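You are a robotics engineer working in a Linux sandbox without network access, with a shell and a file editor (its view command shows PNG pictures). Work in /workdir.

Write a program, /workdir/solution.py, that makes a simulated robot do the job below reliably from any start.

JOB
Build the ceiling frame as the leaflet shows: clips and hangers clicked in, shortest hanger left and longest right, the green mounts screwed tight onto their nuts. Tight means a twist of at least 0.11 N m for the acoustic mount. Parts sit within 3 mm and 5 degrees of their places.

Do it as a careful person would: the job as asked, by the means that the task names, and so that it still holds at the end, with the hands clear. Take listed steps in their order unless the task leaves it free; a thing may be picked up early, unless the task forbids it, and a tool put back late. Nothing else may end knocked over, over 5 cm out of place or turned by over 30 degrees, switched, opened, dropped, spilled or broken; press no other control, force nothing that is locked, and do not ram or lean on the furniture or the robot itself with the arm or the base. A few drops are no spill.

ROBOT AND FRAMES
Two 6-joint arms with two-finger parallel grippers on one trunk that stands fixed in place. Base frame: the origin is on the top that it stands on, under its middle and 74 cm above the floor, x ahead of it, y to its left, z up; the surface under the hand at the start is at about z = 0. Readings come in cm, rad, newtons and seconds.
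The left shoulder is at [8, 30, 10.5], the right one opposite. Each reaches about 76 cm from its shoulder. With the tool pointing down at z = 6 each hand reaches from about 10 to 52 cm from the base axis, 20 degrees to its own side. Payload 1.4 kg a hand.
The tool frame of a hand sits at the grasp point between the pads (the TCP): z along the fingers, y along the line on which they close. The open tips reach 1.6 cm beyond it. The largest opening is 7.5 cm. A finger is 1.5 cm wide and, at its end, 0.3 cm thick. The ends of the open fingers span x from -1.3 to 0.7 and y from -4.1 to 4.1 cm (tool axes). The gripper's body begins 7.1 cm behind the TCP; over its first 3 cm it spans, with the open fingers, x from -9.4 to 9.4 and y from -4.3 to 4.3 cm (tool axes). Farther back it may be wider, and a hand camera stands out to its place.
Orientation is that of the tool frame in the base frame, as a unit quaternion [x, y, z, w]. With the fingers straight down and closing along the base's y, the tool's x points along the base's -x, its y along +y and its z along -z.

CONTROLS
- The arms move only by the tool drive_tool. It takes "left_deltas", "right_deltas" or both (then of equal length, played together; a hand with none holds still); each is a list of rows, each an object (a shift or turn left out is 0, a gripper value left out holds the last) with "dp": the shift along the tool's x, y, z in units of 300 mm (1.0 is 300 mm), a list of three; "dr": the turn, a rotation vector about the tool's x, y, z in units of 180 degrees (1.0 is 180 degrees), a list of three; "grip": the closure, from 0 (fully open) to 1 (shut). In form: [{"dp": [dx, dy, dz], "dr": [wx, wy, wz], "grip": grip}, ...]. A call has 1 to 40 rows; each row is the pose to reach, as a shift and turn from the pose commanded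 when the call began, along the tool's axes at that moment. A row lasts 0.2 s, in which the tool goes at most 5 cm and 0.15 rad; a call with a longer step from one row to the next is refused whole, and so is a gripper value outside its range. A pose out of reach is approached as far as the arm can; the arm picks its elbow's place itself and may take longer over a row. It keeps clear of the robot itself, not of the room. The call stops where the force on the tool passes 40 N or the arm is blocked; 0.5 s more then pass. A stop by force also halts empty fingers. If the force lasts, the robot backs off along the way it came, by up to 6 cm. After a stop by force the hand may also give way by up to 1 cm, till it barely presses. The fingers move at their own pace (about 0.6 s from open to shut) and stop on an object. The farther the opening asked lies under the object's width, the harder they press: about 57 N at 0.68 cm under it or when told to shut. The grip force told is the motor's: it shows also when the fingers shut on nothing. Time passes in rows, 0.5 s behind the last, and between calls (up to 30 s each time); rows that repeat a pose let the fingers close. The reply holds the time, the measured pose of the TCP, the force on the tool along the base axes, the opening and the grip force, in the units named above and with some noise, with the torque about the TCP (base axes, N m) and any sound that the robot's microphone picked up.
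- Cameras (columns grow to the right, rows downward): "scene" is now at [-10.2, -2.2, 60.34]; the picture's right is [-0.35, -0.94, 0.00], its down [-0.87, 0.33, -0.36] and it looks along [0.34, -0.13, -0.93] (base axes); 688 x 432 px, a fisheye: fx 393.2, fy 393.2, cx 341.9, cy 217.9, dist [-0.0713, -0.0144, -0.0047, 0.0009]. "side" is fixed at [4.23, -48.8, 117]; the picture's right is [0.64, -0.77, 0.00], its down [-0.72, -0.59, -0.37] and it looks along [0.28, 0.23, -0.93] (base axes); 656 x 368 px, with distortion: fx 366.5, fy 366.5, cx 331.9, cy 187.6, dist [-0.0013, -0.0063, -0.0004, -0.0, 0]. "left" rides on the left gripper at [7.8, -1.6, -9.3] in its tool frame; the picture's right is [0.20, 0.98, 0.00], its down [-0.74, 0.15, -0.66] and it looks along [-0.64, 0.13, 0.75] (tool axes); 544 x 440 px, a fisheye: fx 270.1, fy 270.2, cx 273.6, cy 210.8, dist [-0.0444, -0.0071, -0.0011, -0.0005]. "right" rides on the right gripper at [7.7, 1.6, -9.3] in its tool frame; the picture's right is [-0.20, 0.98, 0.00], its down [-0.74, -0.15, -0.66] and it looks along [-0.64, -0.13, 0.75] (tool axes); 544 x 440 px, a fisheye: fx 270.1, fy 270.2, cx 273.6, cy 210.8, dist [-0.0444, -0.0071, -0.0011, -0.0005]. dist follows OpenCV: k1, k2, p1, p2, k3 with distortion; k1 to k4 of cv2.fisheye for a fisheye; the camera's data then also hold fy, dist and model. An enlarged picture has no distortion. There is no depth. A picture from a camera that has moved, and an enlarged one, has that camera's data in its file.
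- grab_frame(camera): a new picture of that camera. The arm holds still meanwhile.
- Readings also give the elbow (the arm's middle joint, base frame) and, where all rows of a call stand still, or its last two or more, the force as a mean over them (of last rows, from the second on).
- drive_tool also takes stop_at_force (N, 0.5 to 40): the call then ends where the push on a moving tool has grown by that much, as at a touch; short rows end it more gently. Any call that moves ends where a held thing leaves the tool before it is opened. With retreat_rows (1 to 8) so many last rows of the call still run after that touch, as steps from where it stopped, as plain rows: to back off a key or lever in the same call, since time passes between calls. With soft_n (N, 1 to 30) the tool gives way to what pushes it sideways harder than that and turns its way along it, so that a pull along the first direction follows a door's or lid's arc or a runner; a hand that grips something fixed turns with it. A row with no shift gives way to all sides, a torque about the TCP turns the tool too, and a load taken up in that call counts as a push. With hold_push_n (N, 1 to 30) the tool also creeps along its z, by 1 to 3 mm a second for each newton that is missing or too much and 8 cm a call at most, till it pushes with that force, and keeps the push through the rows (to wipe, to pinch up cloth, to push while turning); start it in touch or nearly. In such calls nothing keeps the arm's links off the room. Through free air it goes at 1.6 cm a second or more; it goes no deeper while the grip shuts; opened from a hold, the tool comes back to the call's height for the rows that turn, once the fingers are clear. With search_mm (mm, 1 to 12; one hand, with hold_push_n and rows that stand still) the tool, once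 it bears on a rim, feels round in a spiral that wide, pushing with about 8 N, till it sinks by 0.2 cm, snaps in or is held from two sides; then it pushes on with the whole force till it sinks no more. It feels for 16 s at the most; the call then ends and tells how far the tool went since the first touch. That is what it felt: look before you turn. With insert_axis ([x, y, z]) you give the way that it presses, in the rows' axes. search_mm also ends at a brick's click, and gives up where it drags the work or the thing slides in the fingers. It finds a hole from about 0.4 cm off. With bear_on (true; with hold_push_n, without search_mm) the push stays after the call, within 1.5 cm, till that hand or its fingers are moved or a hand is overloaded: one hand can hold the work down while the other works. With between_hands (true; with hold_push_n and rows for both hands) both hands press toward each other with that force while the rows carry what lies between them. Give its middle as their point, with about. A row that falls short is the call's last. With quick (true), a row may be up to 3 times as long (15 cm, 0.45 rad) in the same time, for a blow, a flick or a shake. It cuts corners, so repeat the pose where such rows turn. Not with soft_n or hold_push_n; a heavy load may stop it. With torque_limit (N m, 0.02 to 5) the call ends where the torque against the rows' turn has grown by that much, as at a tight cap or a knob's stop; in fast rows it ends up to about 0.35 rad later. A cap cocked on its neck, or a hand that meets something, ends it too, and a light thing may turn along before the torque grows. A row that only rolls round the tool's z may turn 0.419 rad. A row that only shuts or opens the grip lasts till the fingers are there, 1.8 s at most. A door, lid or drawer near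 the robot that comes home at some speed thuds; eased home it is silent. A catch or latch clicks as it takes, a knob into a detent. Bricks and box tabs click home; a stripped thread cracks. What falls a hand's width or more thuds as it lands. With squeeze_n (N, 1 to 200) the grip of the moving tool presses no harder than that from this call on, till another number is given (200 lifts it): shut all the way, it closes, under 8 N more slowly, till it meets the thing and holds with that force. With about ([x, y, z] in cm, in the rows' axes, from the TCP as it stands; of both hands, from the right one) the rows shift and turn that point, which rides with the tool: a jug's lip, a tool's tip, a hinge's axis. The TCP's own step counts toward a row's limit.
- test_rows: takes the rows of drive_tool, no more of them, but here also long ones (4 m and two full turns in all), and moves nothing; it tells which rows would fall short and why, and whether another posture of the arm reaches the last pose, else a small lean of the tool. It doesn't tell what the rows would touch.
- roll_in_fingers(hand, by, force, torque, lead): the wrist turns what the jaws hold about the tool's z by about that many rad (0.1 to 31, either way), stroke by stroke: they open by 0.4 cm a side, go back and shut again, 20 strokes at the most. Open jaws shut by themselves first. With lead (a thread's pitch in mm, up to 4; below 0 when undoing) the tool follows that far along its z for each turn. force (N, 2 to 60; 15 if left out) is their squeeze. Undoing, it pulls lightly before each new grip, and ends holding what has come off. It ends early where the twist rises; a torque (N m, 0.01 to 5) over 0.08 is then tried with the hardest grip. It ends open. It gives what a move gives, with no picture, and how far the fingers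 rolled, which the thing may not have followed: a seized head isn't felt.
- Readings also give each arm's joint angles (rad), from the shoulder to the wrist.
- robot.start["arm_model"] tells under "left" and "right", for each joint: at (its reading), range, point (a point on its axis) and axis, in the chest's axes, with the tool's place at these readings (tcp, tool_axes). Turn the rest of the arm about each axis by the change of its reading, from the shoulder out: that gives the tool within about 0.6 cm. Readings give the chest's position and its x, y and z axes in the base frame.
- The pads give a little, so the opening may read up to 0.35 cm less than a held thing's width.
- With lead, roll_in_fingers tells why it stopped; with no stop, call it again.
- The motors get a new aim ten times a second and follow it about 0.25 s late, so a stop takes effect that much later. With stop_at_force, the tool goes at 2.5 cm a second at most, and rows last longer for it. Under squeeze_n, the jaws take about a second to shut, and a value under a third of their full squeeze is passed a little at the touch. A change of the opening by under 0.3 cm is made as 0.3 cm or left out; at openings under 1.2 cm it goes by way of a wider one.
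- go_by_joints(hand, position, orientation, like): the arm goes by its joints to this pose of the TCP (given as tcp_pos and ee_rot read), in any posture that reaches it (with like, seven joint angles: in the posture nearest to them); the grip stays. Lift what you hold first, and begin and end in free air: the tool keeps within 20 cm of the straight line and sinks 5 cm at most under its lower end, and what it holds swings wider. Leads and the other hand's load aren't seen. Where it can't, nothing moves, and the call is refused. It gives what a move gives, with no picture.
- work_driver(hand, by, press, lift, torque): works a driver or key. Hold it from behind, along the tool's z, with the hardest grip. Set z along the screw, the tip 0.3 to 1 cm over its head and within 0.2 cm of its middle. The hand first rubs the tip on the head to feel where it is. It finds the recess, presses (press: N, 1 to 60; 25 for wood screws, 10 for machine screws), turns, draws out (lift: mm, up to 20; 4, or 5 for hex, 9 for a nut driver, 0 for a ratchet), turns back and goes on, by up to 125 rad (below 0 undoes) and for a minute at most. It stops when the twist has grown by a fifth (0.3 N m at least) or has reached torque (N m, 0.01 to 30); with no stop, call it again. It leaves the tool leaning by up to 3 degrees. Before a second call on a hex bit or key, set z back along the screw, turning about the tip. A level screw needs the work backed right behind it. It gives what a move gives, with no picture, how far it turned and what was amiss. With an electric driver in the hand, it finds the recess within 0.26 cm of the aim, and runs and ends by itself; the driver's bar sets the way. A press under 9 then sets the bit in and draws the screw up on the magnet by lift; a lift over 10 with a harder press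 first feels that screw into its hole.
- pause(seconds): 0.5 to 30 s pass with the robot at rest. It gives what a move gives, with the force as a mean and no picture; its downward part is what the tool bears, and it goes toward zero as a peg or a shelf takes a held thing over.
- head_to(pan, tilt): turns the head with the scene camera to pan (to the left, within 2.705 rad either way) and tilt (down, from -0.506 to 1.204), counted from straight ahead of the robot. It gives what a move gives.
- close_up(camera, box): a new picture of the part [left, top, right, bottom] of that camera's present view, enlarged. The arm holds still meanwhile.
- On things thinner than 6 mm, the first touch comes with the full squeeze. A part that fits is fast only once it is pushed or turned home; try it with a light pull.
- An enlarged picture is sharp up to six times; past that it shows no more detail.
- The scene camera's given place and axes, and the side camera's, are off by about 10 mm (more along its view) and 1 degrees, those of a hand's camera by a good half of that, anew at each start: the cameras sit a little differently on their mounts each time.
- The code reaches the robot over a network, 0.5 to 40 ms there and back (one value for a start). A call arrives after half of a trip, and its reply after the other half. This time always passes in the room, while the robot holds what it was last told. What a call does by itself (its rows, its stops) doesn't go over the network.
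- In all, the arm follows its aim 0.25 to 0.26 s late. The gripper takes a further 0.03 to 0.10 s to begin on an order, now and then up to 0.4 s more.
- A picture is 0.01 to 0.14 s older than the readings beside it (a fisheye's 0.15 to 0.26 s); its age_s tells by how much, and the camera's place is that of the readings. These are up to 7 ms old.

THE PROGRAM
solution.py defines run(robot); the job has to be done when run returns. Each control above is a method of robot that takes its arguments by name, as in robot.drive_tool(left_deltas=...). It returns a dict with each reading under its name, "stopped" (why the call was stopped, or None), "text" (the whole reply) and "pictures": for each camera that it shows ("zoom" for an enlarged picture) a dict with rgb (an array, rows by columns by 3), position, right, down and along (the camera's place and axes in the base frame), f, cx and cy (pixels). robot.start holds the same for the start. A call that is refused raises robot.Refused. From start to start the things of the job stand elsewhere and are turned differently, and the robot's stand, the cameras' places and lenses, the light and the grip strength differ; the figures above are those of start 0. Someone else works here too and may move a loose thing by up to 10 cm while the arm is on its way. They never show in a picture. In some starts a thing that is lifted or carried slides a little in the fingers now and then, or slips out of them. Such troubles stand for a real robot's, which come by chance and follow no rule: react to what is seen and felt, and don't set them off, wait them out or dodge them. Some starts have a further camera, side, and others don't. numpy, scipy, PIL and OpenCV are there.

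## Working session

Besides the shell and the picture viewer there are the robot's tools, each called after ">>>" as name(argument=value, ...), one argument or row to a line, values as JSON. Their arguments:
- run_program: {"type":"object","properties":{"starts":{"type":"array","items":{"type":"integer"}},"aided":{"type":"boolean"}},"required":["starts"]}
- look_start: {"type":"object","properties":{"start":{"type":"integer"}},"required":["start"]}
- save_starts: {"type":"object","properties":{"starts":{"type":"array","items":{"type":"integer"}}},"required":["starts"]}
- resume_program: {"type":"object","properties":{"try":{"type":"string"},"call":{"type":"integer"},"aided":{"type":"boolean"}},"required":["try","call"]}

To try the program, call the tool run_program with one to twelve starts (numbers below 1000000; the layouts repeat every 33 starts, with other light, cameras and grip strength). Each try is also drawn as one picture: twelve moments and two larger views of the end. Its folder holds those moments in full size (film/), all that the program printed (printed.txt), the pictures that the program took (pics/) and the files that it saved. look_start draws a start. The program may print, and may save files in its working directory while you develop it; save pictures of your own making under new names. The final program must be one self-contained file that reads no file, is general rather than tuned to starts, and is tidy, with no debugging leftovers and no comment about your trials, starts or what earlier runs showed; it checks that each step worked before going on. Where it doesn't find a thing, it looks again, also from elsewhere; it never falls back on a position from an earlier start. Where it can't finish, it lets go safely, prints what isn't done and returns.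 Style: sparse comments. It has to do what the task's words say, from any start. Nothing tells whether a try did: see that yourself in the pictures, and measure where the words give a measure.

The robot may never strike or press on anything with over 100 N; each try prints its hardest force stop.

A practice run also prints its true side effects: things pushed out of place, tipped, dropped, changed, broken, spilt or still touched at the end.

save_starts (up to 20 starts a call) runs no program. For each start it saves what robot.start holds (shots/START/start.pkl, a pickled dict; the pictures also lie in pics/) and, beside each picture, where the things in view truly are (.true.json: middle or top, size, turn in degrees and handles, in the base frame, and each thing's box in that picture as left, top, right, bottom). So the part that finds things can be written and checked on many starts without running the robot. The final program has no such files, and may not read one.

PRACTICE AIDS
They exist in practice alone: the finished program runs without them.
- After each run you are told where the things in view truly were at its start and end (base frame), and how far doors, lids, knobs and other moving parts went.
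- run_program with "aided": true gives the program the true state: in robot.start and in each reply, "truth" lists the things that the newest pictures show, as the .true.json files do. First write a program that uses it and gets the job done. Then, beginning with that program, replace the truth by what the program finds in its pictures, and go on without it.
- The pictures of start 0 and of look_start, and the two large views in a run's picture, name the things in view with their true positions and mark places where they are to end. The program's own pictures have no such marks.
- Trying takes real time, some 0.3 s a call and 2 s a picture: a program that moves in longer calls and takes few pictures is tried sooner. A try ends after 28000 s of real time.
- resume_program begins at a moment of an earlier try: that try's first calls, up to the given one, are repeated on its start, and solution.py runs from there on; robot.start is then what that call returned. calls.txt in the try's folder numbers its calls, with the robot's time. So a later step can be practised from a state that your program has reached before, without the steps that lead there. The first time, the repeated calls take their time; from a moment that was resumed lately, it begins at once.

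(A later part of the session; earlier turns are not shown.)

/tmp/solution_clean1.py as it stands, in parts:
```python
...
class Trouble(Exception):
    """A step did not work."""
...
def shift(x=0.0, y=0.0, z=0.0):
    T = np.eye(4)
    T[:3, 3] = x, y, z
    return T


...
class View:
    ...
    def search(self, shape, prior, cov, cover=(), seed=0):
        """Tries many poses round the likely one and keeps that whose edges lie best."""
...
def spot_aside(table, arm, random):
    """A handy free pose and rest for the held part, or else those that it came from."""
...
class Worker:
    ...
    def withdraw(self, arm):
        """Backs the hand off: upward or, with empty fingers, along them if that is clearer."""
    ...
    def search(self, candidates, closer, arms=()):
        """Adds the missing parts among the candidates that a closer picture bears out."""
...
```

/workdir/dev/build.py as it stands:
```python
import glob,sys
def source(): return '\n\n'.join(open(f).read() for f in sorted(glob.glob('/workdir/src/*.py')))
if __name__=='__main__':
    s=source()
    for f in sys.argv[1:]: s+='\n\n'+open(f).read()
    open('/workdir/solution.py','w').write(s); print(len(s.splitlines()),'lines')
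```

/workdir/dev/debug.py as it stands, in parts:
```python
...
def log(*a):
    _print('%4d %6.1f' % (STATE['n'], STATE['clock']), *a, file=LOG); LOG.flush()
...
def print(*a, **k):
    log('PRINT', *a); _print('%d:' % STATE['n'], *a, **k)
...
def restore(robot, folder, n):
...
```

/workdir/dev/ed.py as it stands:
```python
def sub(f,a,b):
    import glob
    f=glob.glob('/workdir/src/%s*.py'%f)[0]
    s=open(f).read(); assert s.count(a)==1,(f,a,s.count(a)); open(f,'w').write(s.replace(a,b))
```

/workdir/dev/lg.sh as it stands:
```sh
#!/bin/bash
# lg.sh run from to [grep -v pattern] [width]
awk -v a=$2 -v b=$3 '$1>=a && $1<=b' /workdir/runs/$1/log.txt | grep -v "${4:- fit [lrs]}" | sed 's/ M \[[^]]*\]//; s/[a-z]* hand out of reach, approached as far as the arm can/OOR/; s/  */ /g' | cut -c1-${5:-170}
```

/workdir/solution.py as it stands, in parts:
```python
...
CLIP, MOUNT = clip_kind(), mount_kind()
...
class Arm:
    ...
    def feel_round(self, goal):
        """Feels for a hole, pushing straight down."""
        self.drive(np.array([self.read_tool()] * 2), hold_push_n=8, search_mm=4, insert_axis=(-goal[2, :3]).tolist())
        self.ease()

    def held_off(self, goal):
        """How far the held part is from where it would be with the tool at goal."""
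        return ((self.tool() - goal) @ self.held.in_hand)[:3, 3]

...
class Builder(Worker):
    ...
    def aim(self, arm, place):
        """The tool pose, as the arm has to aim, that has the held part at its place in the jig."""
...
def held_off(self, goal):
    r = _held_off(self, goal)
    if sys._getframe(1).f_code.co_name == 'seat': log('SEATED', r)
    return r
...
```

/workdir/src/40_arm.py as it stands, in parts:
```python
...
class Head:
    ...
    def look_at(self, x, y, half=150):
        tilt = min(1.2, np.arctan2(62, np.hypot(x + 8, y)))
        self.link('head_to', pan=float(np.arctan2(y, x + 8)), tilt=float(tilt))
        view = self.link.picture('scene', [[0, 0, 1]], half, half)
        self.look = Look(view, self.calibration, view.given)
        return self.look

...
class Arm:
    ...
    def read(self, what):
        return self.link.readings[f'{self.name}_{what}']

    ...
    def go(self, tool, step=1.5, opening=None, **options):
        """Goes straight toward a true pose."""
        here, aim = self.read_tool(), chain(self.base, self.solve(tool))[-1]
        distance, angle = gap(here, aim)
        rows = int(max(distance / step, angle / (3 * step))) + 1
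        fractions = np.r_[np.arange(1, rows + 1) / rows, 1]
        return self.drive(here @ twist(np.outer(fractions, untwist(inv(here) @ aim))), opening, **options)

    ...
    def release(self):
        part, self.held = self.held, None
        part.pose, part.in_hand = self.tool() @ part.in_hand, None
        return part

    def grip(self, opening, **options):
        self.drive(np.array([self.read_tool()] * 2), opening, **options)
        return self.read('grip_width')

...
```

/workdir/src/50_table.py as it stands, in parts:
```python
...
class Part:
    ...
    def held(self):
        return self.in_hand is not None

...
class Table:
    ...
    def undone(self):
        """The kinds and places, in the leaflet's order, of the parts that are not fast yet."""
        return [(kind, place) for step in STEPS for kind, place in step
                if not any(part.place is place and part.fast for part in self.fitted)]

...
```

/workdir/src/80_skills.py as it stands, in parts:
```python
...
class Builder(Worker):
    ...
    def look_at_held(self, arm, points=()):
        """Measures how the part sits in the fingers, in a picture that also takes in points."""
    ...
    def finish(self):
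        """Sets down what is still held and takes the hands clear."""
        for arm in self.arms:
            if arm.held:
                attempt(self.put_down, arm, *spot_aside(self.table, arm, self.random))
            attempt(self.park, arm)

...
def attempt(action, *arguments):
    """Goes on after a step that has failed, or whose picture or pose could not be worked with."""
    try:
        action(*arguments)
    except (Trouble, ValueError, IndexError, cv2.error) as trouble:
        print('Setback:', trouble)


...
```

```bash
cd /workdir && dev/lg.sh 053_start420 881 892 ' fit [lrs]' 150; echo; for f in runs/04[4-9]_*/log.txt runs/05[0-3]_*/log.txt; do grep -B1 -h "trouble in \(put_down\|fit\|pick\).* is gone" $f | grep "\. drive" | grep -v INJ | sed "s|^|${f:5:12} |" ; done | sed 's/ F \[[^]]*\]//; s/ M \[[^]]*\]//; s/  */ /g' | awk '{for(i=1;i<=NF;i++) if($i=="w") w=$(i+1); print $1,$2,"w",w,(/left the tool/?"LEFT":""),(/thud/?"thud":"")}' | awk '$4<1.2 || $5=="LEFT"' | grep -v "^051\|^04[7-9]" | tr '\n' ';'; echo; grep -h "left the tool" runs/05[0-3]_*/log.txt | sed 's/.* w /w /' | cut -c1-90
python3 -c "
import cv2,numpy as np,glob
ims=[]
for r,n in (('420',875),('420',881),('409',1171),('409',1246)):
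    im=cv2.resize(cv2.imread('runs/053_start%s/p%d.jpg'%(r,n)),(450,450)); cv2.putText(im,r+' '+str(n),(5,20),0,.7,(0,0,255),2); ims.append(im)
cv2.imwrite('out/m.png',np.hstack(ims))"
```

```text
 881 1256.7 CHANGES []
 885 1262.0 . drive l 15 [12.17 8.04 20.14] F [1.2 1. 0.3] w 7.5 0.0 
 887 1263.4 . drive l 4 [11.78 9.87 21.25] F [-0.4 -0.4 -0.6] w 7.5 0.0 
 888 1263.4 EXAM medium hanger around [-20. -19. 7.] score 0.03 at [-15.1 -12.2 7.5] tilt 16 []
 888 1263.4 > search_by_hand 
 889 1273.5 . drive l 5 [13.2 4.59 19.12] F [-2. 1.8 -2.1] w 7.5 0.1 
 890 1273.5 STRAY []
 890 1273.5 > search_by_hand 
 891 1276.3 . drive l 5 [15.76 12.61 13.07] F [ 1.4 -1.3 1.8] w 7.5 0.0 
 892 1276.3 STRAY []
 892 1276.3 > search_by_hand 

044_start18/ 454 w 0.0  ;044_start18/ 1528 w 0.0  ;044_start18/ 1968 w 0.0  ;044_start18/ 2010 w 0.0  ;044_start23/ 192 w 0.0  ;044_start23/ 465 w 0.0  ;045_start27/ 147 w 0.0  ;045_start27/ 353 w 0.0 LEFT ;045_start27/ 575 w 0.0  ;045_start27/ 776 w 0.0 LEFT ;045_start27/ 826 w 0.0  ;045_start27/ 998 w 0.0  ;045_start27/ 1099 w 0.0  ;045_start28/ 187 w 0.0  ;045_start28/ 432 w 0.0  ;045_start28/ 1134 w 0.0  ;045_start30/ 248 w 0.0  ;045_start30/ 411 w 0.0  ;045_start30/ 863 w 0.0 LEFT ;045_start30/ 1071 w 0.0  ;045_start30/ 1128 w 0.0  ;045_start30/ 1402 w 0.0 LEFT thud;045_start32/ 225 w 0.0  ;045_start32/ 377 w 0.0  ;045_start33/ 203 w 0.0  ;045_start33/ 666 w 0.0  ;045_start33/ 817 w 0.0 LEFT ;045_start35/ 140 w 0.0  ;045_start35/ 363 w 0.0  ;045_start35/ 780 w 0.0  ;045_start35/ 920 w 0.0  ;045_start35/ 1612 w 0.0  ;045_start36/ 243 w 0.0  ;045_start36/ 510 w 0.0  ;045_start36/ 1163 w 0.0  ;045_start36/ 1320 w 0.0  ;045_start36/ 1353 w 0.0  ;045_start45/ 263 w 0.0 LEFT ;045_start45/ 347 w 0.0  ;045_start45/ 406 w 0.0  ;045_start45/ 692 w 0.34 LEFT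 ;045_start45/ 753 w 0.0  ;045_start45/ 886 w 0.0 LEFT ;045_start45/ 1183 w 0.0  ;045_start45/ 1287 w 0.0  ;045_start52/ 150 w 0.0  ;045_start52/ 365 w 0.0  ;045_start52/ 910 w 0.0  ;045_start52/ 1161 w 0.0  ;045_start52/ 1198 w 0.0  ;045_start56/ 157 w 0.0  ;045_start56/ 408 w 0.0  ;045_start64/ 483 w 0.0  ;045_start64/ 684 w 0.0  ;045_start77/ 300 w 0.0  ;045_start77/ 392 w 0.0  ;045_start77/ 687 w 0.0  ;045_start77/ 708 w 0.0 LEFT ;045_start77/ 815 w 0.0 LEFT ;045_start77/ 1113 w 0.0  ;045_start77/ 1267 w 0.0  ;045_start77/ 1496 w 0.0 LEFT ;050_start127 758 w 0.0 LEFT ;050_start130 694 w 0.0 LEFT ;050_start130 1004 w 0.0 LEFT ;050_start134 195 w 0.0 LEFT ;053_start341 214 w 0.0 LEFT ;053_start341 299 w 0.0 LEFT ;053_start341 1475 w 0.0 LEFT ;053_start341 1519 w 0.0 LEFT ;053_start403 372 w 0.0 LEFT ;053_start406 1050 w 0.0 LEFT ;053_start412 1054 w 0.0 LEFT ;053_start415 159 w 0.0 LEFT ;053_start415 1016 w 0.0 LEFT ;053_start420 163 w 0.0 LEFT ;053_start420 519 w 0.0 LEFT ;053_start420 877 w 0.36  ;053_start421 607 w 0.0 LEFT ;
w 0.0 38.3 stopped in row 6 (left hand): the held thing left the tool; the commanded pose 
w 0.0 39.8 stopped in row 4 (left hand): the held thing left the tool; the commanded pose 
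w 0.0 38.0 stopped in row 12 (left hand): the held thing left the tool; the commanded pose
w 0.0 40.5 stopped in row 5 (right hand): the held thing left the tool; the commanded pose
w 0.0 31.3 stopped in row 6 (right hand): the held thing left the tool; the commanded pose
w 0.0 40.2 stopped in row 20 (left hand): the held thing left the tool; the commanded pose
w 0.0 38.9 stopped in row 6 (right hand): the held thing left the tool; the commanded pose
w 0.0 39.7 stopped in row 9 (right hand): the held thing left the tool; the commanded pose
w 0.0 36.5 stopped in row 1 (right hand): the held thing left the tool; the commanded pose
w 0.28 51.8 the left tool went since the first touch: [-0.17, -2.5, -0.96] | stopped in ro
w 0.0 35.9 stopped in row 4 (left hand): the held thing left the tool; the commanded pose 
1145 1734.2 ! trouble in search_by_change the left arm was stopped: stopped in row 4 (left
1145 1734.2 PRINT Setback: the left arm was stopped: stopped in row 4 (left hand): the hel
w 0.0 41.0 stopped in row 6 (left hand): the held thing left the tool; the commanded pose 
w 0.0 40.6 stopped in row 11 (left hand): the held thing left the tool; the commanded pose
w 0.0 45.2 stopped in row 8 (right hand): the held thing left the tool; the commanded pose
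w 0.0 45.5 stopped in row 8 (right hand): the held thing left the tool; the commanded pose
w 0.0 39.9 stopped in row 30 (right hand): the held thing left the tool; the commanded pos
w 0.0 44.9 stopped in row 1 (right hand): the held thing left the tool; the commanded pose
w 0.0 40.3 stopped in row 3 (left hand): the held thing left the tool; the commanded pose 
w 0.0 41.2 stopped in row 6 (right hand): the held thing left the tool; the commanded pose
w 0.0 44.3 stopped in row 5 (left hand): the held thing left the tool; the commanded pose 
w 0.0 32.3 stopped in row 6 (left hand): the held thing left the tool; the commanded pose 
w 0.0 25.7 stopped in row 6 (right hand): the held thing left the tool; the commanded pose
w 0.0 41.8 stopped in row 6 (left hand): the held thing left the tool; the commanded pose 
```

View /workdir/out/m.png

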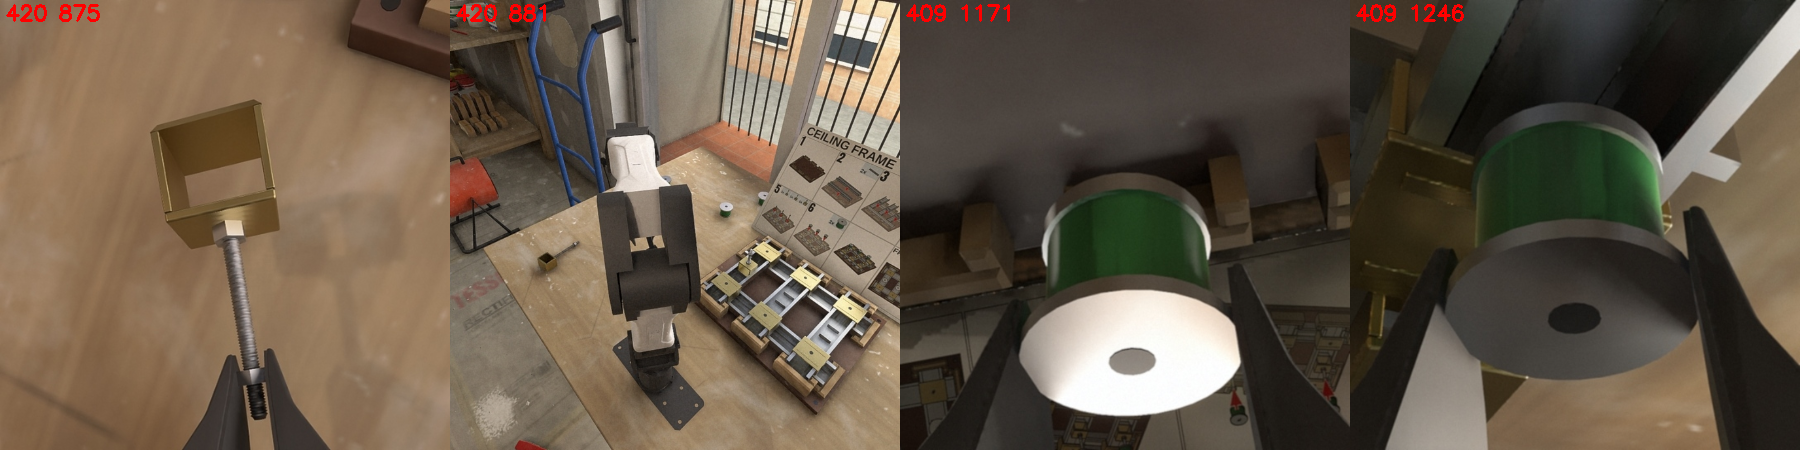

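```bash
cd /workdir && dev/lg.sh 053_start409 1040 1103 ' fit [lrs]' 150 | tail -32; ls runs/053_start409/p10[6-9]*.jpg runs/053_start409/p11[0-3]*.jpg | sed 's/.*\///' | tr '\n' ' '; python3 -c "
import cv2,numpy as np,glob
ims=[]
for r,n in (('409',1093),('409',1095),('409',1123)):
    im=cv2.resize(cv2.imread('runs/053_start%s/p%d.jpg'%(r,n)),(600,600)); cv2.putText(im,r+' '+str(n),(5,20),0,.7,(0,0,255),2); ims.append(im)
cv2.imwrite('out/m.png',np.hstack(ims))"
```

```text
1064 1505.9 > search_by_change 
1065 1507.9 . drive r 7 [ 18.5 -49.87 14.08] F [-0.2 -2.2 1. ] w 5.91 0.1 
1067 1509.2 CHANGES [[29.0, -48.0, 2.0], [36.0, -32.0, 4.0], [31.0, -40.0, 4.0], [46.0, -38.0, 4.0]]
1071 1514.6 . drive r 16 [ 22.76 -48.83 11.96] F [ 0.6 -0.1 0.9] w 7.5 0.0 
1073 1519.3 . drive r 19 [ 24.37 -45.4 12.56] F [ 0.5 -1.8 -0.2] w 7.5 0.0 
1074 1519.3 EXAM mount around [ -9. -21. 2.] score 0.03 at [-12. -22.4 2. ] tilt 83 []
1075 1528.7 . drive r 6 [ 18.7 -49.52 13.36] F [ 0.7 -0.9 1.1] w 7.5 0.1 
1079 1533.6 . drive r 15 [ 7.62 -61.37 19.71] F [ 0.3 1.3 -1.5] w 7.5 0.1 
1081 1534.9 . drive r 3 [ 10.02 -61.15 17.74] F [-1.4 -0.5 -1.1] w 7.5 0.0 
1082 1534.9 EXAM mount around [-25. -39. 2.] score 0.09 at [-24.6 -42.4 4.5] tilt 117 []
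1083 1543.5 . drive r 15 [ 18.63 -49.79 13.19] F [ 0.6 -1.1 0.3] w 7.5 0.0 
1087 1547.4 . drive r 9 [ 27.56 -31.57 18.59] F [-0.7 -1.7 1.1] w 7.5 0.0 
1089 1548.7 . drive r 3 [ 30. -29.02 20.06] F [-2. -0.2 -3.2] w 7.5 0.0 
1090 1548.7 EXAM mount around [-2. -5. 4.] score 0.69 at [-0.8 -5.5 3.2] tilt 179 [([-2.0, -6.0, 3.0], 180)]
1090 1548.7 KNOWN mmo(65,0) mmo(36,-32) missing []
1091 1559.1 HOP none
1091 1559.1 HOP snatch mount right [ 36.4 -32.3 3.2] lean 20 to [ 36.1 -32.3 5.3] lean 20 w 3.2 rough spot cost 2.0
1091 1559.1 > pick right mount 
1092 1570.2 . drive r 25 [ 33.88 -32.78 9.32] F [0.6 0.3 1. ] w 5.4 0.0 
1094 1572.3 . drive r 5 [ 34.39 -33.3 6.81] F [0.3 0.1 0.5] w 5.4 0.1 
1096 1574.5 . drive r 5 [ 35.02 -33.04 4.55] F [-1.3 0.8 0.4] w 5.4 0.0 
1097 1575.4 . drive r 2 [ 34.99 -33.17 4.57] F [-0.6 0.4 -0.6] w 5.4 0.1 
1098 1577.1 . drive r 2 {'squeeze_n': 200} [ 35.11 -33.18 4.71] F [-2.3 0.3 -0.2] w 3.14 50.3 
1099 1578.6 . drive r 5 [ 35.05 -33.27 8.45] F [ 0.7 1. -0.9] w 2.88 50.7 
1100 1579.6 HOP none
1100 1579.6 HOP aside [ 19.75 -63.88 2.92] tilt 180
1100 1579.6 > put_down right 
1101 1591.3 . drive r 34 [ 18.78 -63.15 7.73] F [0.9 4. 5.7] w 2.88 50.0 
1102 1592.7 . drive r 4 [ 18.63 -63.86 7.42] F [ 2.4 7.1 19. ] w 2.88 51.0 
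1103 1595.4 . drive r 11 [ 18.52 -66.81 8.37] F [-0.4 2.3 -2.5] w 2.88 51.0 
1103 1595.4 ! trouble in put_down the right hand has met something
1103 1595.4 PRINT Setback: the right hand has met something
p106.jpg p1067.jpg p1069.jpg p107.jpg p1070.jpg p1072.jpg p1074.jpg p1077.jpg p1078.jpg p108.jpg p1080.jpg p1082.jpg p1085.jpg p1086.jpg p1088.jpg p109.jpg p1090.jpg p1093.jpg p1095.jpg p110.jpg p111.jpg p112.jpg p1123.jpg p1125.jpg p1126.jpg p1128.jpg p1130.jpg p1134.jpg p1136.jpg p1138.jpg 
```

View /workdir/out/m.png

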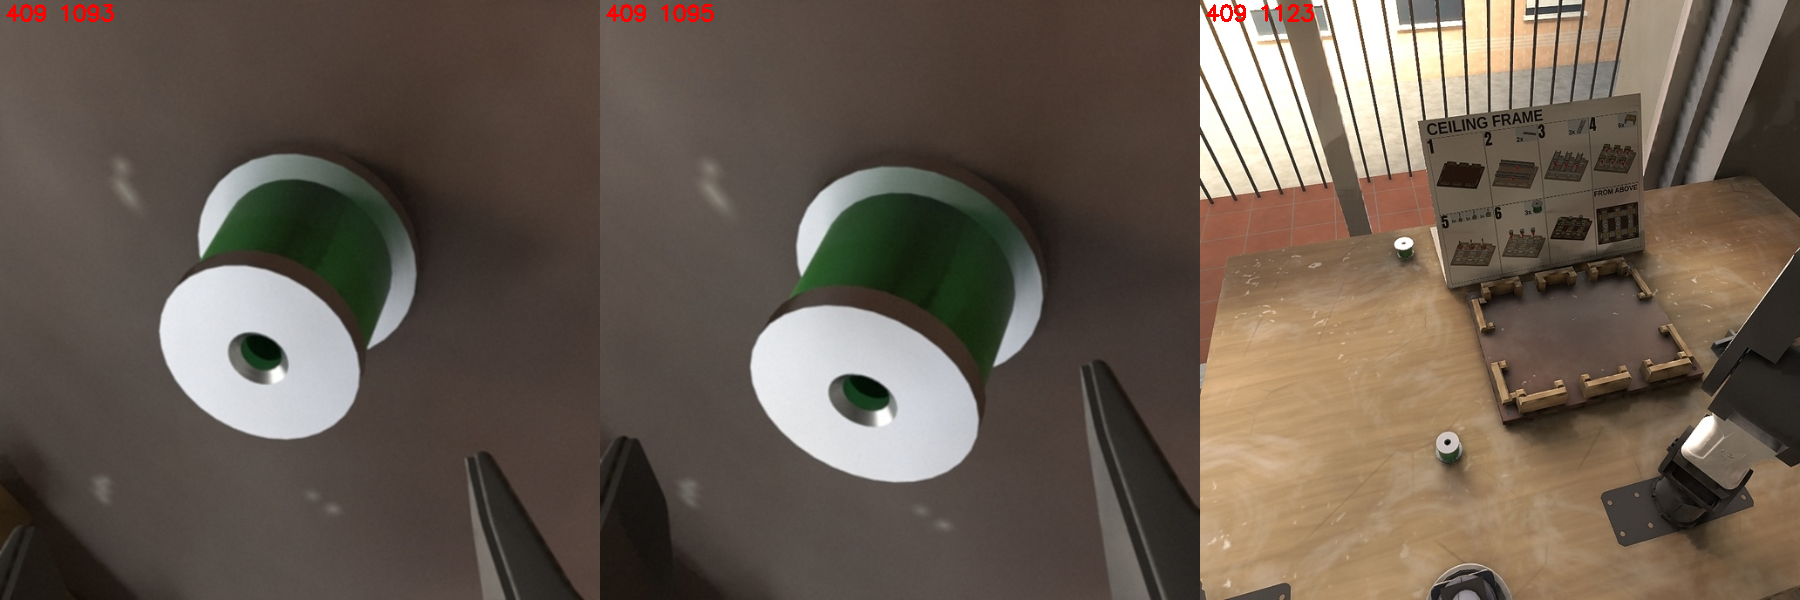

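```bash
cd /workdir && dev/lg.sh 053_start409 1021 1065 'frame s 0.[4-9]' 160 | head -64; ls runs/053_start409/p10[2-6]?.jpg | sed 's/.*\///' | tr '\n' ' '
```

```text
1021 1418.7 fit right pic 1021 mount s 0.54 0.54 n 335 p 98 sur 0.3 [ 0. -0.01 -0. -0.13 -0.05 0.42]
1021 1418.7 fit right pic 1021 medium hanger s 0.71 0.76 n 77 p 13 sur 0.6 [ 0.01 -0. -0.01 0.05 0.15 0.22]
1021 1418.7 AIM [-0.11 -0.04 0.06] [ 0.1 -0.8 0.39]
1021 1418.7 SEATED [-0.11 -0.04 0.06]
1021 1418.7 PRINT INJECTED fall
1022 1421.1 . drive r 5 [ 35.88 -27.19 16.04] F [-0.6 -0.8 -1.2] w 3.64 50.4 
1023 1422.7 . drive r 5 [ 35.89 -28.72 16.01] F [ 0. 1.1 -0.7] w 3.64 50.7 
1024 1423.8 . drive r 2 [ 35.8 -28.73 16.09] F [-0.9 -0.6 -1.5] w 4.65 0.4 
1025 1425.5 . drive r 6 [ 35.12 -28.78 20.97] F [-1.2 0.4 -0.8] w 4.65 0.0 
1026 1426.6 > screw_down mount
1027 1430.3 . drive r 14 [ 36.17 -27.79 18.12] F [-0.1 -0.1 0. ] w 5.66 0.1 
1028 1430.3 fit right pic 1028 mount s 0.17 0.17 n 152 p -13 sur 0.5 [ 0.01 -0.07 -0.01 -0.01 -0.06 -0. ]
1028 1430.3 ! trouble in screw_down the mount is gone
1028 1430.3 TURNED 0 False
1028 1430.3 PRINT Setback: the mount is gone
1029 1432.9 > survey mount
1029 1432.9 > search_by_change 
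1030 1437.9 . drive r 22 [ 18.64 -49.49 13.46] F [0.6 0.1 1.3] w 5.66 0.1 
1032 1439.0 CHANGES [[36.0, -32.0, 4.0]]
1036 1443.0 . drive r 10 [ 28.54 -31.48 19.32] F [-0.1 -0.8 -1.4] w 7.5 0.2 
1038 1444.3 . drive r 3 [ 30.78 -29.82 19.43] F [-2.6 0.7 -2.1] w 7.5 0.0 
1039 1444.3 EXAM mount around [-1. -5. 4.] score 0.54 at [ 0. -5.7 3.1] tilt 179 [([-1.0, -6.0, 3.0], 180)]
1039 1444.3 KNOWN mmo(65,0) mmo(37,-32) missing []
1040 1455.4 HOP none
1040 1455.4 HOP snatch mount right [ 37.2 -32.4 3.1] lean 17 to [ 36.9 -32.5 5.5] lean 17 w 3.2 rough spot cost 2.3
1040 1455.4 > pick right mount 
1041 1468.7 . drive r 32 [ 35.15 -33.37 9.65] F [1.8 0.6 1.5] w 5.4 0.1 
1042 1468.7 fit right pic 1042 mount s 0.65 0.65 n 125 p 49 sur 1.7 [-0.08 0.47 0.47 -0.03 -1.1 -1.24]
1042 1468.7 fit right pic 1042 mount s 0.65 0.65 n 128 p 51 sur 1.0 [-0.08 0.47 0.48 -0.03 -1.08 5.6 ]
1043 1471.0 . drive r 6 [ 34.77 -33.8 6.76] F [ 0.1 -0.2 0.4] w 5.4 0.1 
1044 1471.9 . drive r 2 [ 34.9 -33.65 6.61] F [-1.1 0.5 -0.5] w 5.4 0.1 
1045 1471.9 fit right pic 1045 mount s 0.63 0.63 n 130 p 49 sur 0.8 [ 0.15 -0.19 -0.13 0.12 0.18 -1.25]
1045 1471.9 fit right pic 1045 mount s 0.62 0.62 n 134 p 50 sur 0.8 [ 0.15 -0.2 -0.12 0.22 0.27 5.63]
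1046 1473.7 . drive r 4 [ 36.02 -33.14 5.12] F [-0.3 -0.5 1. ] w 5.4 0.0 
1047 1474.7 . drive r 2 [ 35.96 -33.15 5.05] F [0.8 0.6 0.1] w 5.4 0.1 
1048 1475.6 . drive r 2 [ 35.84 -33.18 4.89] F [0.5 0.2 0.4] w 5.4 0.1 
1049 1477.2 . drive r 2 {'squeeze_n': 200} [ 35.48 -33.13 4.8 ] F [-0.2 -0.1 0. ] w 3.75 50.5 
1050 1478.8 . drive r 5 [ 34.47 -33.24 7.17] F [ 0.2 0.1 -8. ] w 3.7 48.0 
1051 1479.8 HOP none
1051 1479.8 HOP aside [ 12.86 -64.91 2.92] tilt 180
1051 1479.8 > put_down right 
1052 1484.1 . drive r 5 [ 33.97 -33.45 10.84] F [ 0. -0.1 -8.8] w 3.7 46.9 
1053 1494.4 . drive r 40 [ 11.93 -63.49 5.77] F [-0.3 3.4 -5.7] w 3.7 48.1 
1054 1495.1 . drive r 1 [ 11.96 -63.46 5.71] F [-1.3 2.7 -5.6] w 3.7 48.0 
1055 1496.1 . drive r 2 [ 11.05 -63.99 5.25] F [ 0.4 1.7 -5.5] w 3.7 47.6 
1056 1497.2 . drive r 3 [ 10.8 -64.59 4.96] F [ 0.5 1.8 -2.9] w 3.72 48.3 
1057 1498.1 . drive r 2 [ 10.76 -64.7 4.88] F [-0.1 1.6 -2.3] w 3.72 48.7 
1058 1499.0 . drive r 2 [ 10.73 -64.81 4.73] F [ 0.4 1. -1.7] w 3.72 48.4 
1059 1500.0 . drive r 2 [ 10.7 -64.96 4.62] F [ 0.1 0.6 -1.6] w 3.72 48.3 
1060 1500.9 . drive r 2 [ 10.6 -65.1 4.48] F [ 0.9 1.2 -0.3] w 3.72 47.8 
1061 1501.8 . drive r 2 [ 10.57 -65.08 4.55] F [ 0.3 1.2 -4. ] w 3.72 48.3 
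1062 1503.1 . drive r 2 [ 10.59 -65.3 4.69] F [-1.7 -0.4 0.8] w 5.88 0.0 
1063 1504.9 . drive r 6 [ 11. -63.55 8.62] F [-0.9 0.6 -1.3] w 5.91 0.0 
1064 1505.9 > survey mount
1064 1505.9 > search_by_change 
1065 1507.9 . drive r 7 [ 18.5 -49.87 14.08] F [-0.2 -2.2 1. ] w 5.91 0.1 
p1021.jpg p1028.jpg p1032.jpg p1034.jpg p1035.jpg p1037.jpg p1039.jpg p1042.jpg p1045.jpg p1067.jpg p1069.jpg 
```

```bash
cd /workdir && cat > /tmp/fz.py <<'E'
import glob,re,collections,numpy as np
F=collections.defaultdict(list); W=collections.defaultdict(list); low=[]
for f in sorted(glob.glob('/workdir/runs/04[4-9]_*/log.txt')+glob.glob('/workdir/runs/05[0-3]_*/log.txt')):
    L=[l for l in open(f).read().split('\n') if ' fit l' not in l and ' fit r' not in l]; kind=None; hop=''
    for i,l in enumerate(L):
        if 'HOP' in l and 'none' not in l: hop=l
        m=re.search(r'> pick \w+ (.*)',l)
        if m: kind=m.group(1).strip()
        elif '> ' in l: kind=None
        if kind and "'squeeze_n': 200" in l and '. drive' in L[i+1]:
            g=lambda l:(float(re.search(r'F \[([^\]]*)\]',l).group(1).split()[2]),float(re.search(r' w ([\d.]+)',l).group(1)))
            (f0,w0),(f1,w1)=g(l),g(L[i+1])
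            if abs(w1-w0)<1:
                F[kind.split()[-1]].append(f1)
                w=float(re.search(r' w ([\d.]+)',hop).group(1))
                if 'snatch' in hop: W[kind.split()[-1]].append(round(w0-w,1))
                if f1<-3.6: low.append((f.split('/')[3],l.split()[0],kind,f1,w0,w,'snatch' in hop))
for k,v in F.items(): print(k,len(v),np.percentile(v,[0,1,10,50,90,100]))
for k,v in W.items(): print(k,sorted(v))
print(*sorted(low,key=lambda x:x[3])[:14],sep='\n')
E
python3 /tmp/fz.py
```

```text
channel 385 [-6.2 -3.3 -2.6 -1.8 -1.1  0.4]
clip 601 [-3.1 -2.6 -1.7 -1.  -0.2  1.5]
hanger 514 [-3.8 -2.7 -1.6 -1.  -0.2  1.3]
mount 522 [-8.    -3.616 -2.1   -1.2   -0.4    0.7  ]
mount [-0.3, -0.3, -0.3, -0.3, -0.2, -0.2, -0.2, -0.2, -0.2, -0.2, -0.2, -0.2, -0.1, -0.1, -0.1, -0.1, -0.1, -0.1, -0.1, -0.1, -0.0, 0.5]
channel [0.2, 0.3]
hanger [0.4]
('053_start409', '1049', 'mount', -8.0, 3.75, 3.2, True)
('050_start109', '268', 'short channel', -6.2, 4.62, 4.7, False)
('053_start341', '1356', 'mount', -4.8, 3.67, 3.8, False)
('050_start100', '1168', 'mount', -4.0, 3.65, 3.8, False)
('050_start124', '783', 'mount', -4.0, 3.7, 3.8, False)
('048_start10', '1073', 'mount', -3.9, 3.66, 3.8, False)
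('050_start134', '752', 'long hanger', -3.8, 0.99, 1.0, False)
('048_start10', '304', 'short channel', -3.7, 4.62, 4.7, False)
('048_start13', '1114', 'mount', -3.7, 3.7, 3.8, False)
```

```bash
cd /workdir && python3 - <<'E'
import sys; sys.path.insert(0,'dev')
from ed import sub
sub('40', "self.read('grip_width') < max(0.4 * self.held.width, 0.2):", "self.read('grip_width') < 0.2:")
sub('80', """        self.withdraw(arm)
        if not grasp.rough:
            self.look_at_held(arm)

    def let_go(self, arm, more):
        part = arm.release()
        arm.grip(min(arm.read('grip_width') + more, 7.5))
""", """        if part.rest is None:
            self.weigh(arm)
        self.withdraw(arm)
        if not grasp.rough:
            self.look_at_held(arm)

    def weigh(self, arm):
        \"\"\"Lifts a little, and lets go again if the frame hangs on what is held.\"\"\"
        tool, name = arm.tool(), arm.held.kind.name
        arm.go(shift(z=2) @ tool, step=0.5)
        if arm.read('wrist_force')[2] < -4.5:
            arm.go(tool, step=0.5)
            self.let_go(arm, 1.2)
            raise Trouble(f'the {name} is caught on something')

    def let_go(self, arm, more):
        part = arm.release()
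        arm.grip(min(part.width + more, 7.5))
""")
sub('80', """            if arm.held:
                attempt(self.put_down, arm, *spot_aside(self.table, arm, self.random))
""", """            for _ in range(6):
                if arm.held:
                    attempt(self.put_down, arm, *spot_aside(self.table, arm, self.random))
""")
E
cat exp/resume.py; ls runs/053_start409/cp_10[2-6]*; ls runs/053_start420/cp_87*
```

```text
def _run(robot):
    w, _ = restore(robot, '048_start15', 1384)
    for _ in range(14):
        if w.table.undone(): attempt(w.advance)
    w.finish(); print([k.name for k, _ in w.table.undone()])
runs/053_start409/cp_1026.pkl
runs/053_start409/cp_1029.pkl
runs/053_start409/cp_1039.pkl
runs/053_start409/cp_1040.pkl
runs/053_start409/cp_1051.pkl
runs/053_start409/cp_1064.pkl
runs/053_start420/cp_876.pkl
runs/053_start420/cp_878.pkl
```

```bash
cd /workdir && cat > exp/resume.py <<'E'
def _run(robot):
    if robot.start['clock'] > 1400:
        w, _ = restore(robot, '053_start409', 1051)
        w.arms[1].grip(0, squeeze_n=200)
        attempt(w.weigh, w.arms[1])
        steps = 12
    else:
        w, _ = restore(robot, '053_start420', 876)
        steps = 6
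    goal = len(w.table.undone()) - 1
    for _ in range(steps):
        if len(w.table.undone()) > goal: attempt(w.advance)
    w.finish(); w.head.look_at(36, w.table.jig[1, 3]); print([k.name for k, _ in w.table.undone()])
E
python3 dev/build.py dev/debug.py exp/resume.py; sed -n '1046,1050p' runs/053_start409/calls.txt; sed -n '875,878p' runs/053_start420/calls.txt
```

```text
2370 lines
1046 1473.7 s drive_tool
1047 1474.7 s drive_tool
1048 1475.6 s drive_tool
1049 1477.2 s drive_tool
1050 1478.8 s drive_tool
875 1242.7 s close_up
876 1244.0 s pause
877 1250.2 s drive_tool
878 1251.2 s pause
```

>>> resume_program(
  try="053_start409",
  call=1048,
  aided=true,
)

```text
start 409: the program ran to its end; ended at 1878 s after 197 calls; force stops 0; side effects: none; picture: runs/054_start409/film.png
truly, at the start (base frame, cm): long channel middle [21.4, -50.5, 0.9], turned 175.0 degrees; long channel middle [39.5, -59.0, 0.9], turned 178.0 degrees; short channel middle [34.7, -4.1, 0.9], turned 0.0 degrees; short channel middle [35.5, 7.4, 0.9], turned -5.0 degrees; short channel middle [12.2, 2.3, 0.9], turned 69.0 degrees; saddle clip middle [15.2, -60.9, 1.6], turned 20.0 degrees; saddle clip middle [22.9, -72.8, 1.6], turned -39.0 degrees; saddle clip middle [31.4, -68.8, 1.6], turned -92.0 degrees; saddle clip middle [30.7, -76.7, 1.6], turned -92.0 degrees; saddle clip middle [47.1, -71.2, 1.6], turned -99.0 degrees; saddle clip middle [38.3, -67.3, 1.6], turned -92.0 degrees; short hanger middle [44.8, 26.5, 1.3], turned 128.0 degrees; medium hanger middle [44.6, 19.5, 1.3], turned 99.0 degrees; long hanger middle [31.8, 19.6, 1.0], turned 104.0 degrees; acoustic mount middle [54.5, -0.6, 1.5], turned -148.0 degrees; acoustic mount middle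 [64.5, -0.5, 1.5], turned 57.0 degrees
truly, at the end (base frame, cm): long channel middle [28.8, -27.0, 2.1], turned 90.0 degrees; long channel middle [43.2, -27.0, 2.1], turned 90.0 degrees; short channel middle [36.0, -27.0, 3.9], turned 0.0 degrees; short channel middle [36.0, -37.5, 3.9], turned 0.0 degrees; short channel middle [36.0, -16.5, 3.9], turned 0.0 degrees; saddle clip middle [28.8, -27.0, 3.5], turned 91.0 degrees; saddle clip middle [28.8, -37.5, 3.5], turned 90.0 degrees; saddle clip middle [28.8, -16.5, 3.5], turned -91.0 degrees; saddle clip middle [43.2, -27.0, 3.5], turned -91.0 degrees; saddle clip middle [43.2, -37.5, 3.5], turned -90.0 degrees; saddle clip middle [43.1, -16.5, 3.5], turned -90.0 degrees; short hanger middle [36.0, -16.5, 7.0], turned 0.0 degrees; medium hanger middle [36.0, -27.0, 8.0], turned 0.0 degrees; long hanger middle [36.0, -37.5, 9.0], turned 0.0 degrees; acoustic mount middle [25.9, -4.6, 1.5], turned 178.0 degrees; acoustic mount middle [36.0, -27.0, 13.0], turned -83.0 degrees
1056: Setback: the mount is caught on something
1067: Setback: the right hand has met something
1079: Setback: the mount is caught on something
1087: Setback: the mount is gone
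1248: ['mount']
real 485 s, cpu 56 s
```

>>> resume_program(
  try="053_start420",
  call=877,
  aided=true,
)

```text
start 420: the program ran to its end; ended at 1327 s after 52 calls; force stops 0; side effects: none; picture: runs/055_start420/film.png
truly, at the start (base frame, cm): long channel middle [25.0, 2.5, 0.9], turned 161.0 degrees; long channel middle [33.9, -9.8, 0.9], turned -2.0 degrees; short channel middle [36.5, 46.1, 0.9], turned 0.0 degrees; short channel middle [33.9, 54.3, 0.9], turned -2.0 degrees; short channel middle [35.3, 63.6, 0.9], turned 10.0 degrees; saddle clip middle [16.1, -17.8, 1.6], turned -99.0 degrees; saddle clip middle [24.4, -23.2, 1.6], turned -34.0 degrees; saddle clip middle [36.0, -17.7, 1.6], turned -102.0 degrees; saddle clip middle [25.3, -30.7, 1.6], turned 165.0 degrees; saddle clip middle [59.2, -19.4, 1.6], turned 163.0 degrees; saddle clip middle [50.7, -30.3, 1.6], turned 164.0 degrees; short hanger middle [21.1, 73.7, 1.3], turned -81.0 degrees; medium hanger middle [35.9, 77.0, 1.3], turned 51.0 degrees; long hanger middle [7.2, 69.1, 1.0], turned 13.0 degrees; acoustic mount middle [62.8, 48.7, 1.5], turned 163.0 degrees; acoustic mount middle [50.4, 52.8, 1.5], turned 72.0 degrees
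truly, at the end (base frame, cm): long channel middle [43.1, 22.9, 2.1], turned -90.0 degrees; long channel middle [28.8, 22.9, 2.1], turned 90.0 degrees; short channel middle [36.0, 33.5, 3.9], turned 0.0 degrees; short channel middle [35.9, 23.0, 3.9], turned 0.0 degrees; short channel middle [35.9, 12.5, 3.9], turned 0.0 degrees; saddle clip middle [28.8, 12.4, 3.5], turned -90.0 degrees; saddle clip middle [43.1, 22.9, 3.5], turned 90.0 degrees; saddle clip middle [43.1, 33.4, 3.5], turned -90.0 degrees; saddle clip middle [28.8, 22.9, 3.5], turned -90.0 degrees; saddle clip middle [43.1, 12.4, 3.5], turned -90.0 degrees; saddle clip middle [28.7, 33.4, 3.5], turned -90.0 degrees; short hanger middle [36.0, 33.5, 7.0], turned 0.0 degrees; medium hanger middle [35.9, 23.0, 8.0], turned -180.0 degrees; long hanger middle [7.2, 69.1, 1.0], turned 13.0 degrees; acoustic mount middle [62.8, 48.7, 1.5], turned 163.0 degrees; acoustic mount middle [50.4, 52.8, 1.5], turned 72.0 degrees
928: ['long hanger', 'mount', 'mount', 'mount']
real 87 s, cpu 7 s
```

```bash
cd /workdir; dev/lg.sh 054_start409 1050 1090 ' fit [lrs]' 120 | grep -A3 "squeeze_n" | head -16; for f in runs/053_*/log.txt; do awk -v r=${f:14:3} '/SEATED/{s=$0; getline; gsub(/.*SEATED /,"",s); gsub(/[][]/,"",s); split(s,a," "); n=sqrt(a[1]^2+a[2]^2+a[3]^2); printf "%.2f(z%.1f) ", n, a[3]} END{print r}' $f; done; grep -h "TURNED" runs/053_*/log.txt | awk '{print $4,$5}' | sort -n | tr '\n' ';'
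```

```text
1052 1477.3 . drive r 2 {'squeeze_n': 200} [ 35.48 -33.14 4.81] F [-0.9 0.1 -1.5] w 3.78 51.2 
1053 1478.9 . drive r 5 [ 35.3 -33.24 5.54] F [ 2.3 1.6 -9.8] w 3.75 50.6 
1054 1480.0 . drive r 3 [ 35.58 -33.18 5.3 ] F [ 2.8 1.1 -6.5] w 3.72 49.5 
1055 1481.3 . drive r 2 [ 35.61 -33.17 5.89] F [-0.4 0.1 -0.7] w 4.93 0.1 
--
1075 1523.0 . drive r 2 {'squeeze_n': 200} [ 34.45 -33.28 4.93] F [-4. -0.4 3.1] w 3.86 51.2 
1076 1524.6 . drive r 5 [ 34.47 -33.32 5.58] F [ 2.4 -0.6 -8.4] w 3.84 50.8 
1077 1525.7 . drive r 3 [ 34.51 -33.29 5.24] F [ 0.4 -1.3 -3.2] w 3.84 50.9 
1078 1526.8 . drive r 2 [ 34.74 -33.22 5.6 ] F [-0.7 0. -0.7] w 5.04 0.2 
--
1086 1541.1 . drive r 2 {'squeeze_n': 200} [ 35.04 -33.45 5.62] F [-0.3 -0.1 1.9] w 0.0 39.7 
1087 1542.5 . drive r 2 [ 34.45 -33.41 5.01] F [-0.7 -0.3 0.8] w 4.76 0.1 
1087 1542.5 ! trouble in pick the mount is gone
1087 1542.5 PRINT Setback: the mount is gone
1.56(z1.3) 0.56(z0.5) 0.28(z0.1) 0.13(z0.1) 0.58(z0.6) 0.14(z0.1) 0.54(z0.5) 0.73(z0.7) 341
0.44(z0.4) 0.13(z0.0) 0.14(z0.0) 1.50(z1.4) 0.48(z0.5) 0.16(z0.0) 0.38(z0.4) 0.44(z0.4) 400
0.27(z0.1) 0.14(z0.1) 0.53(z0.5) 0.11(z-0.0) 0.41(z0.4) 0.59(z0.6) 403
1.61(z1.3) 0.15(z0.0) 0.03(z-0.0) 0.06(z-0.0) 0.60(z0.6) 0.15(z0.1) 0.46(z0.5) 0.58(z0.5) 406
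2.35(z1.3) 0.43(z0.4) 0.13(z0.1) 409
0.22(z0.1) 0.20(z0.1) 0.44(z0.4) 0.52(z0.5) 0.52(z0.5) 412
0.12(z0.0) 0.08(z-0.0) 1.40(z1.4) 0.46(z0.5) 0.47(z0.4) 0.57(z0.6) 415
0.06(z0.0) 0.09(z-0.0) 0.45(z0.5) 0.05(z0.0) 0.48(z0.5) 0.51(z0.5) 418
420
1.46(z1.0) 0.08(z-0.0) 0.54(z0.4) 1.17(z1.1) 0.37(z0.3) 0.45(z0.4) 421
2.32(z-0.9) 0.36(z0.1) 0.68(z0.5) 1.44(z1.4) 0.16(z0.0) 1.44(z1.4) 0.42(z0.4) 0.50(z0.5) 424
1.50(z1.2) 0.11(z0.1) 0.10(z0.1) 0.08(z0.1) 0.54(z0.5) 0.59(z0.6) 0.44(z0.4) 427
0 False;0 False;0 False;0 False;0 False;0 False;0 False;0 False;0 False;0 False;0 False;0 False;0 False;0 False;0 False;0 False;0 False;0 False;0 False;0 False;0 False;0 False;0 False;0 False;0 False;0 False;0 False;0 False;0 False;1446 True;1447 True;1447 True;1451 True;1452 True;1453 True;1454 True;1457 True;1457 True;1457 True;1458 True;1458 True;1458 True;1459 True;1460 True;1460 True;1461 True;1461 True;1462 True;1463 True;1463 True;1464 True;1464 True;1464 True;1464 True;1464 True;1464 True;1467 True;1473 True;1476 True;1476 True;
```

```bash
cd /workdir && python3 - <<'E'
import sys; sys.path.insert(0,'dev')
from ed import sub
sub('80', """        high = (arm.tool() - goal)[2, 3]
        if kind is MOUNT and high > 0.7:
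            arm.feel_round(goal)
        if (np.linalg.norm(arm.held_off(self.aim(arm, turned))) > 0.8 if kind is MOUNT
                else high > 0.45 and self.link.snaps == snaps):
            raise Trouble(f'the {kind.name} does not go in')
""", """        high = (arm.tool() - goal)[2, 3]
        if kind is MOUNT:
            if high > 0.7:
                arm.feel_round(goal)
            seated = np.linalg.norm(arm.held_off(self.aim(arm, turned))) < 0.9
        else:
            seated = high < 0.45 or self.link.snaps > snaps
        if not seated:
            raise Trouble(f'the {kind.name} does not go in')
""")
E
python3 dev/build.py && python3 dev/unused.py; awk 'length>120' solution.py; python3 -c "import solution; print('ok')"; grep -n "open(\|pickle\|truth\|INJECT" solution.py; cp solution.py /tmp/solution_clean2.py; rm -rf __pycache__; ls runs | sed 's/.*start//' | sort -n | uniq | tr '\n' ' '
```

```text
2225 lines
undefined set()
unused global _
ok
0 1 2 3 4 5 6 7 8 9 10 11 12 13 14 15 16 17 18 19 20 21 22 23 24 25 26 27 28 29 30 31 32 33 34 35 36 37 38 39 41 43 44 45 46 48 49 50 52 53 54 55 56 57 58 59 64 74 77 79 100 103 106 109 112 115 118 121 124 127 130 134 201 204 207 210 213 216 219 222 225 228 233 236 330 331 333 336 338 341 344 347 350 353 356 359 400 403 406 409 412 415 418 420 421 424 427 
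```

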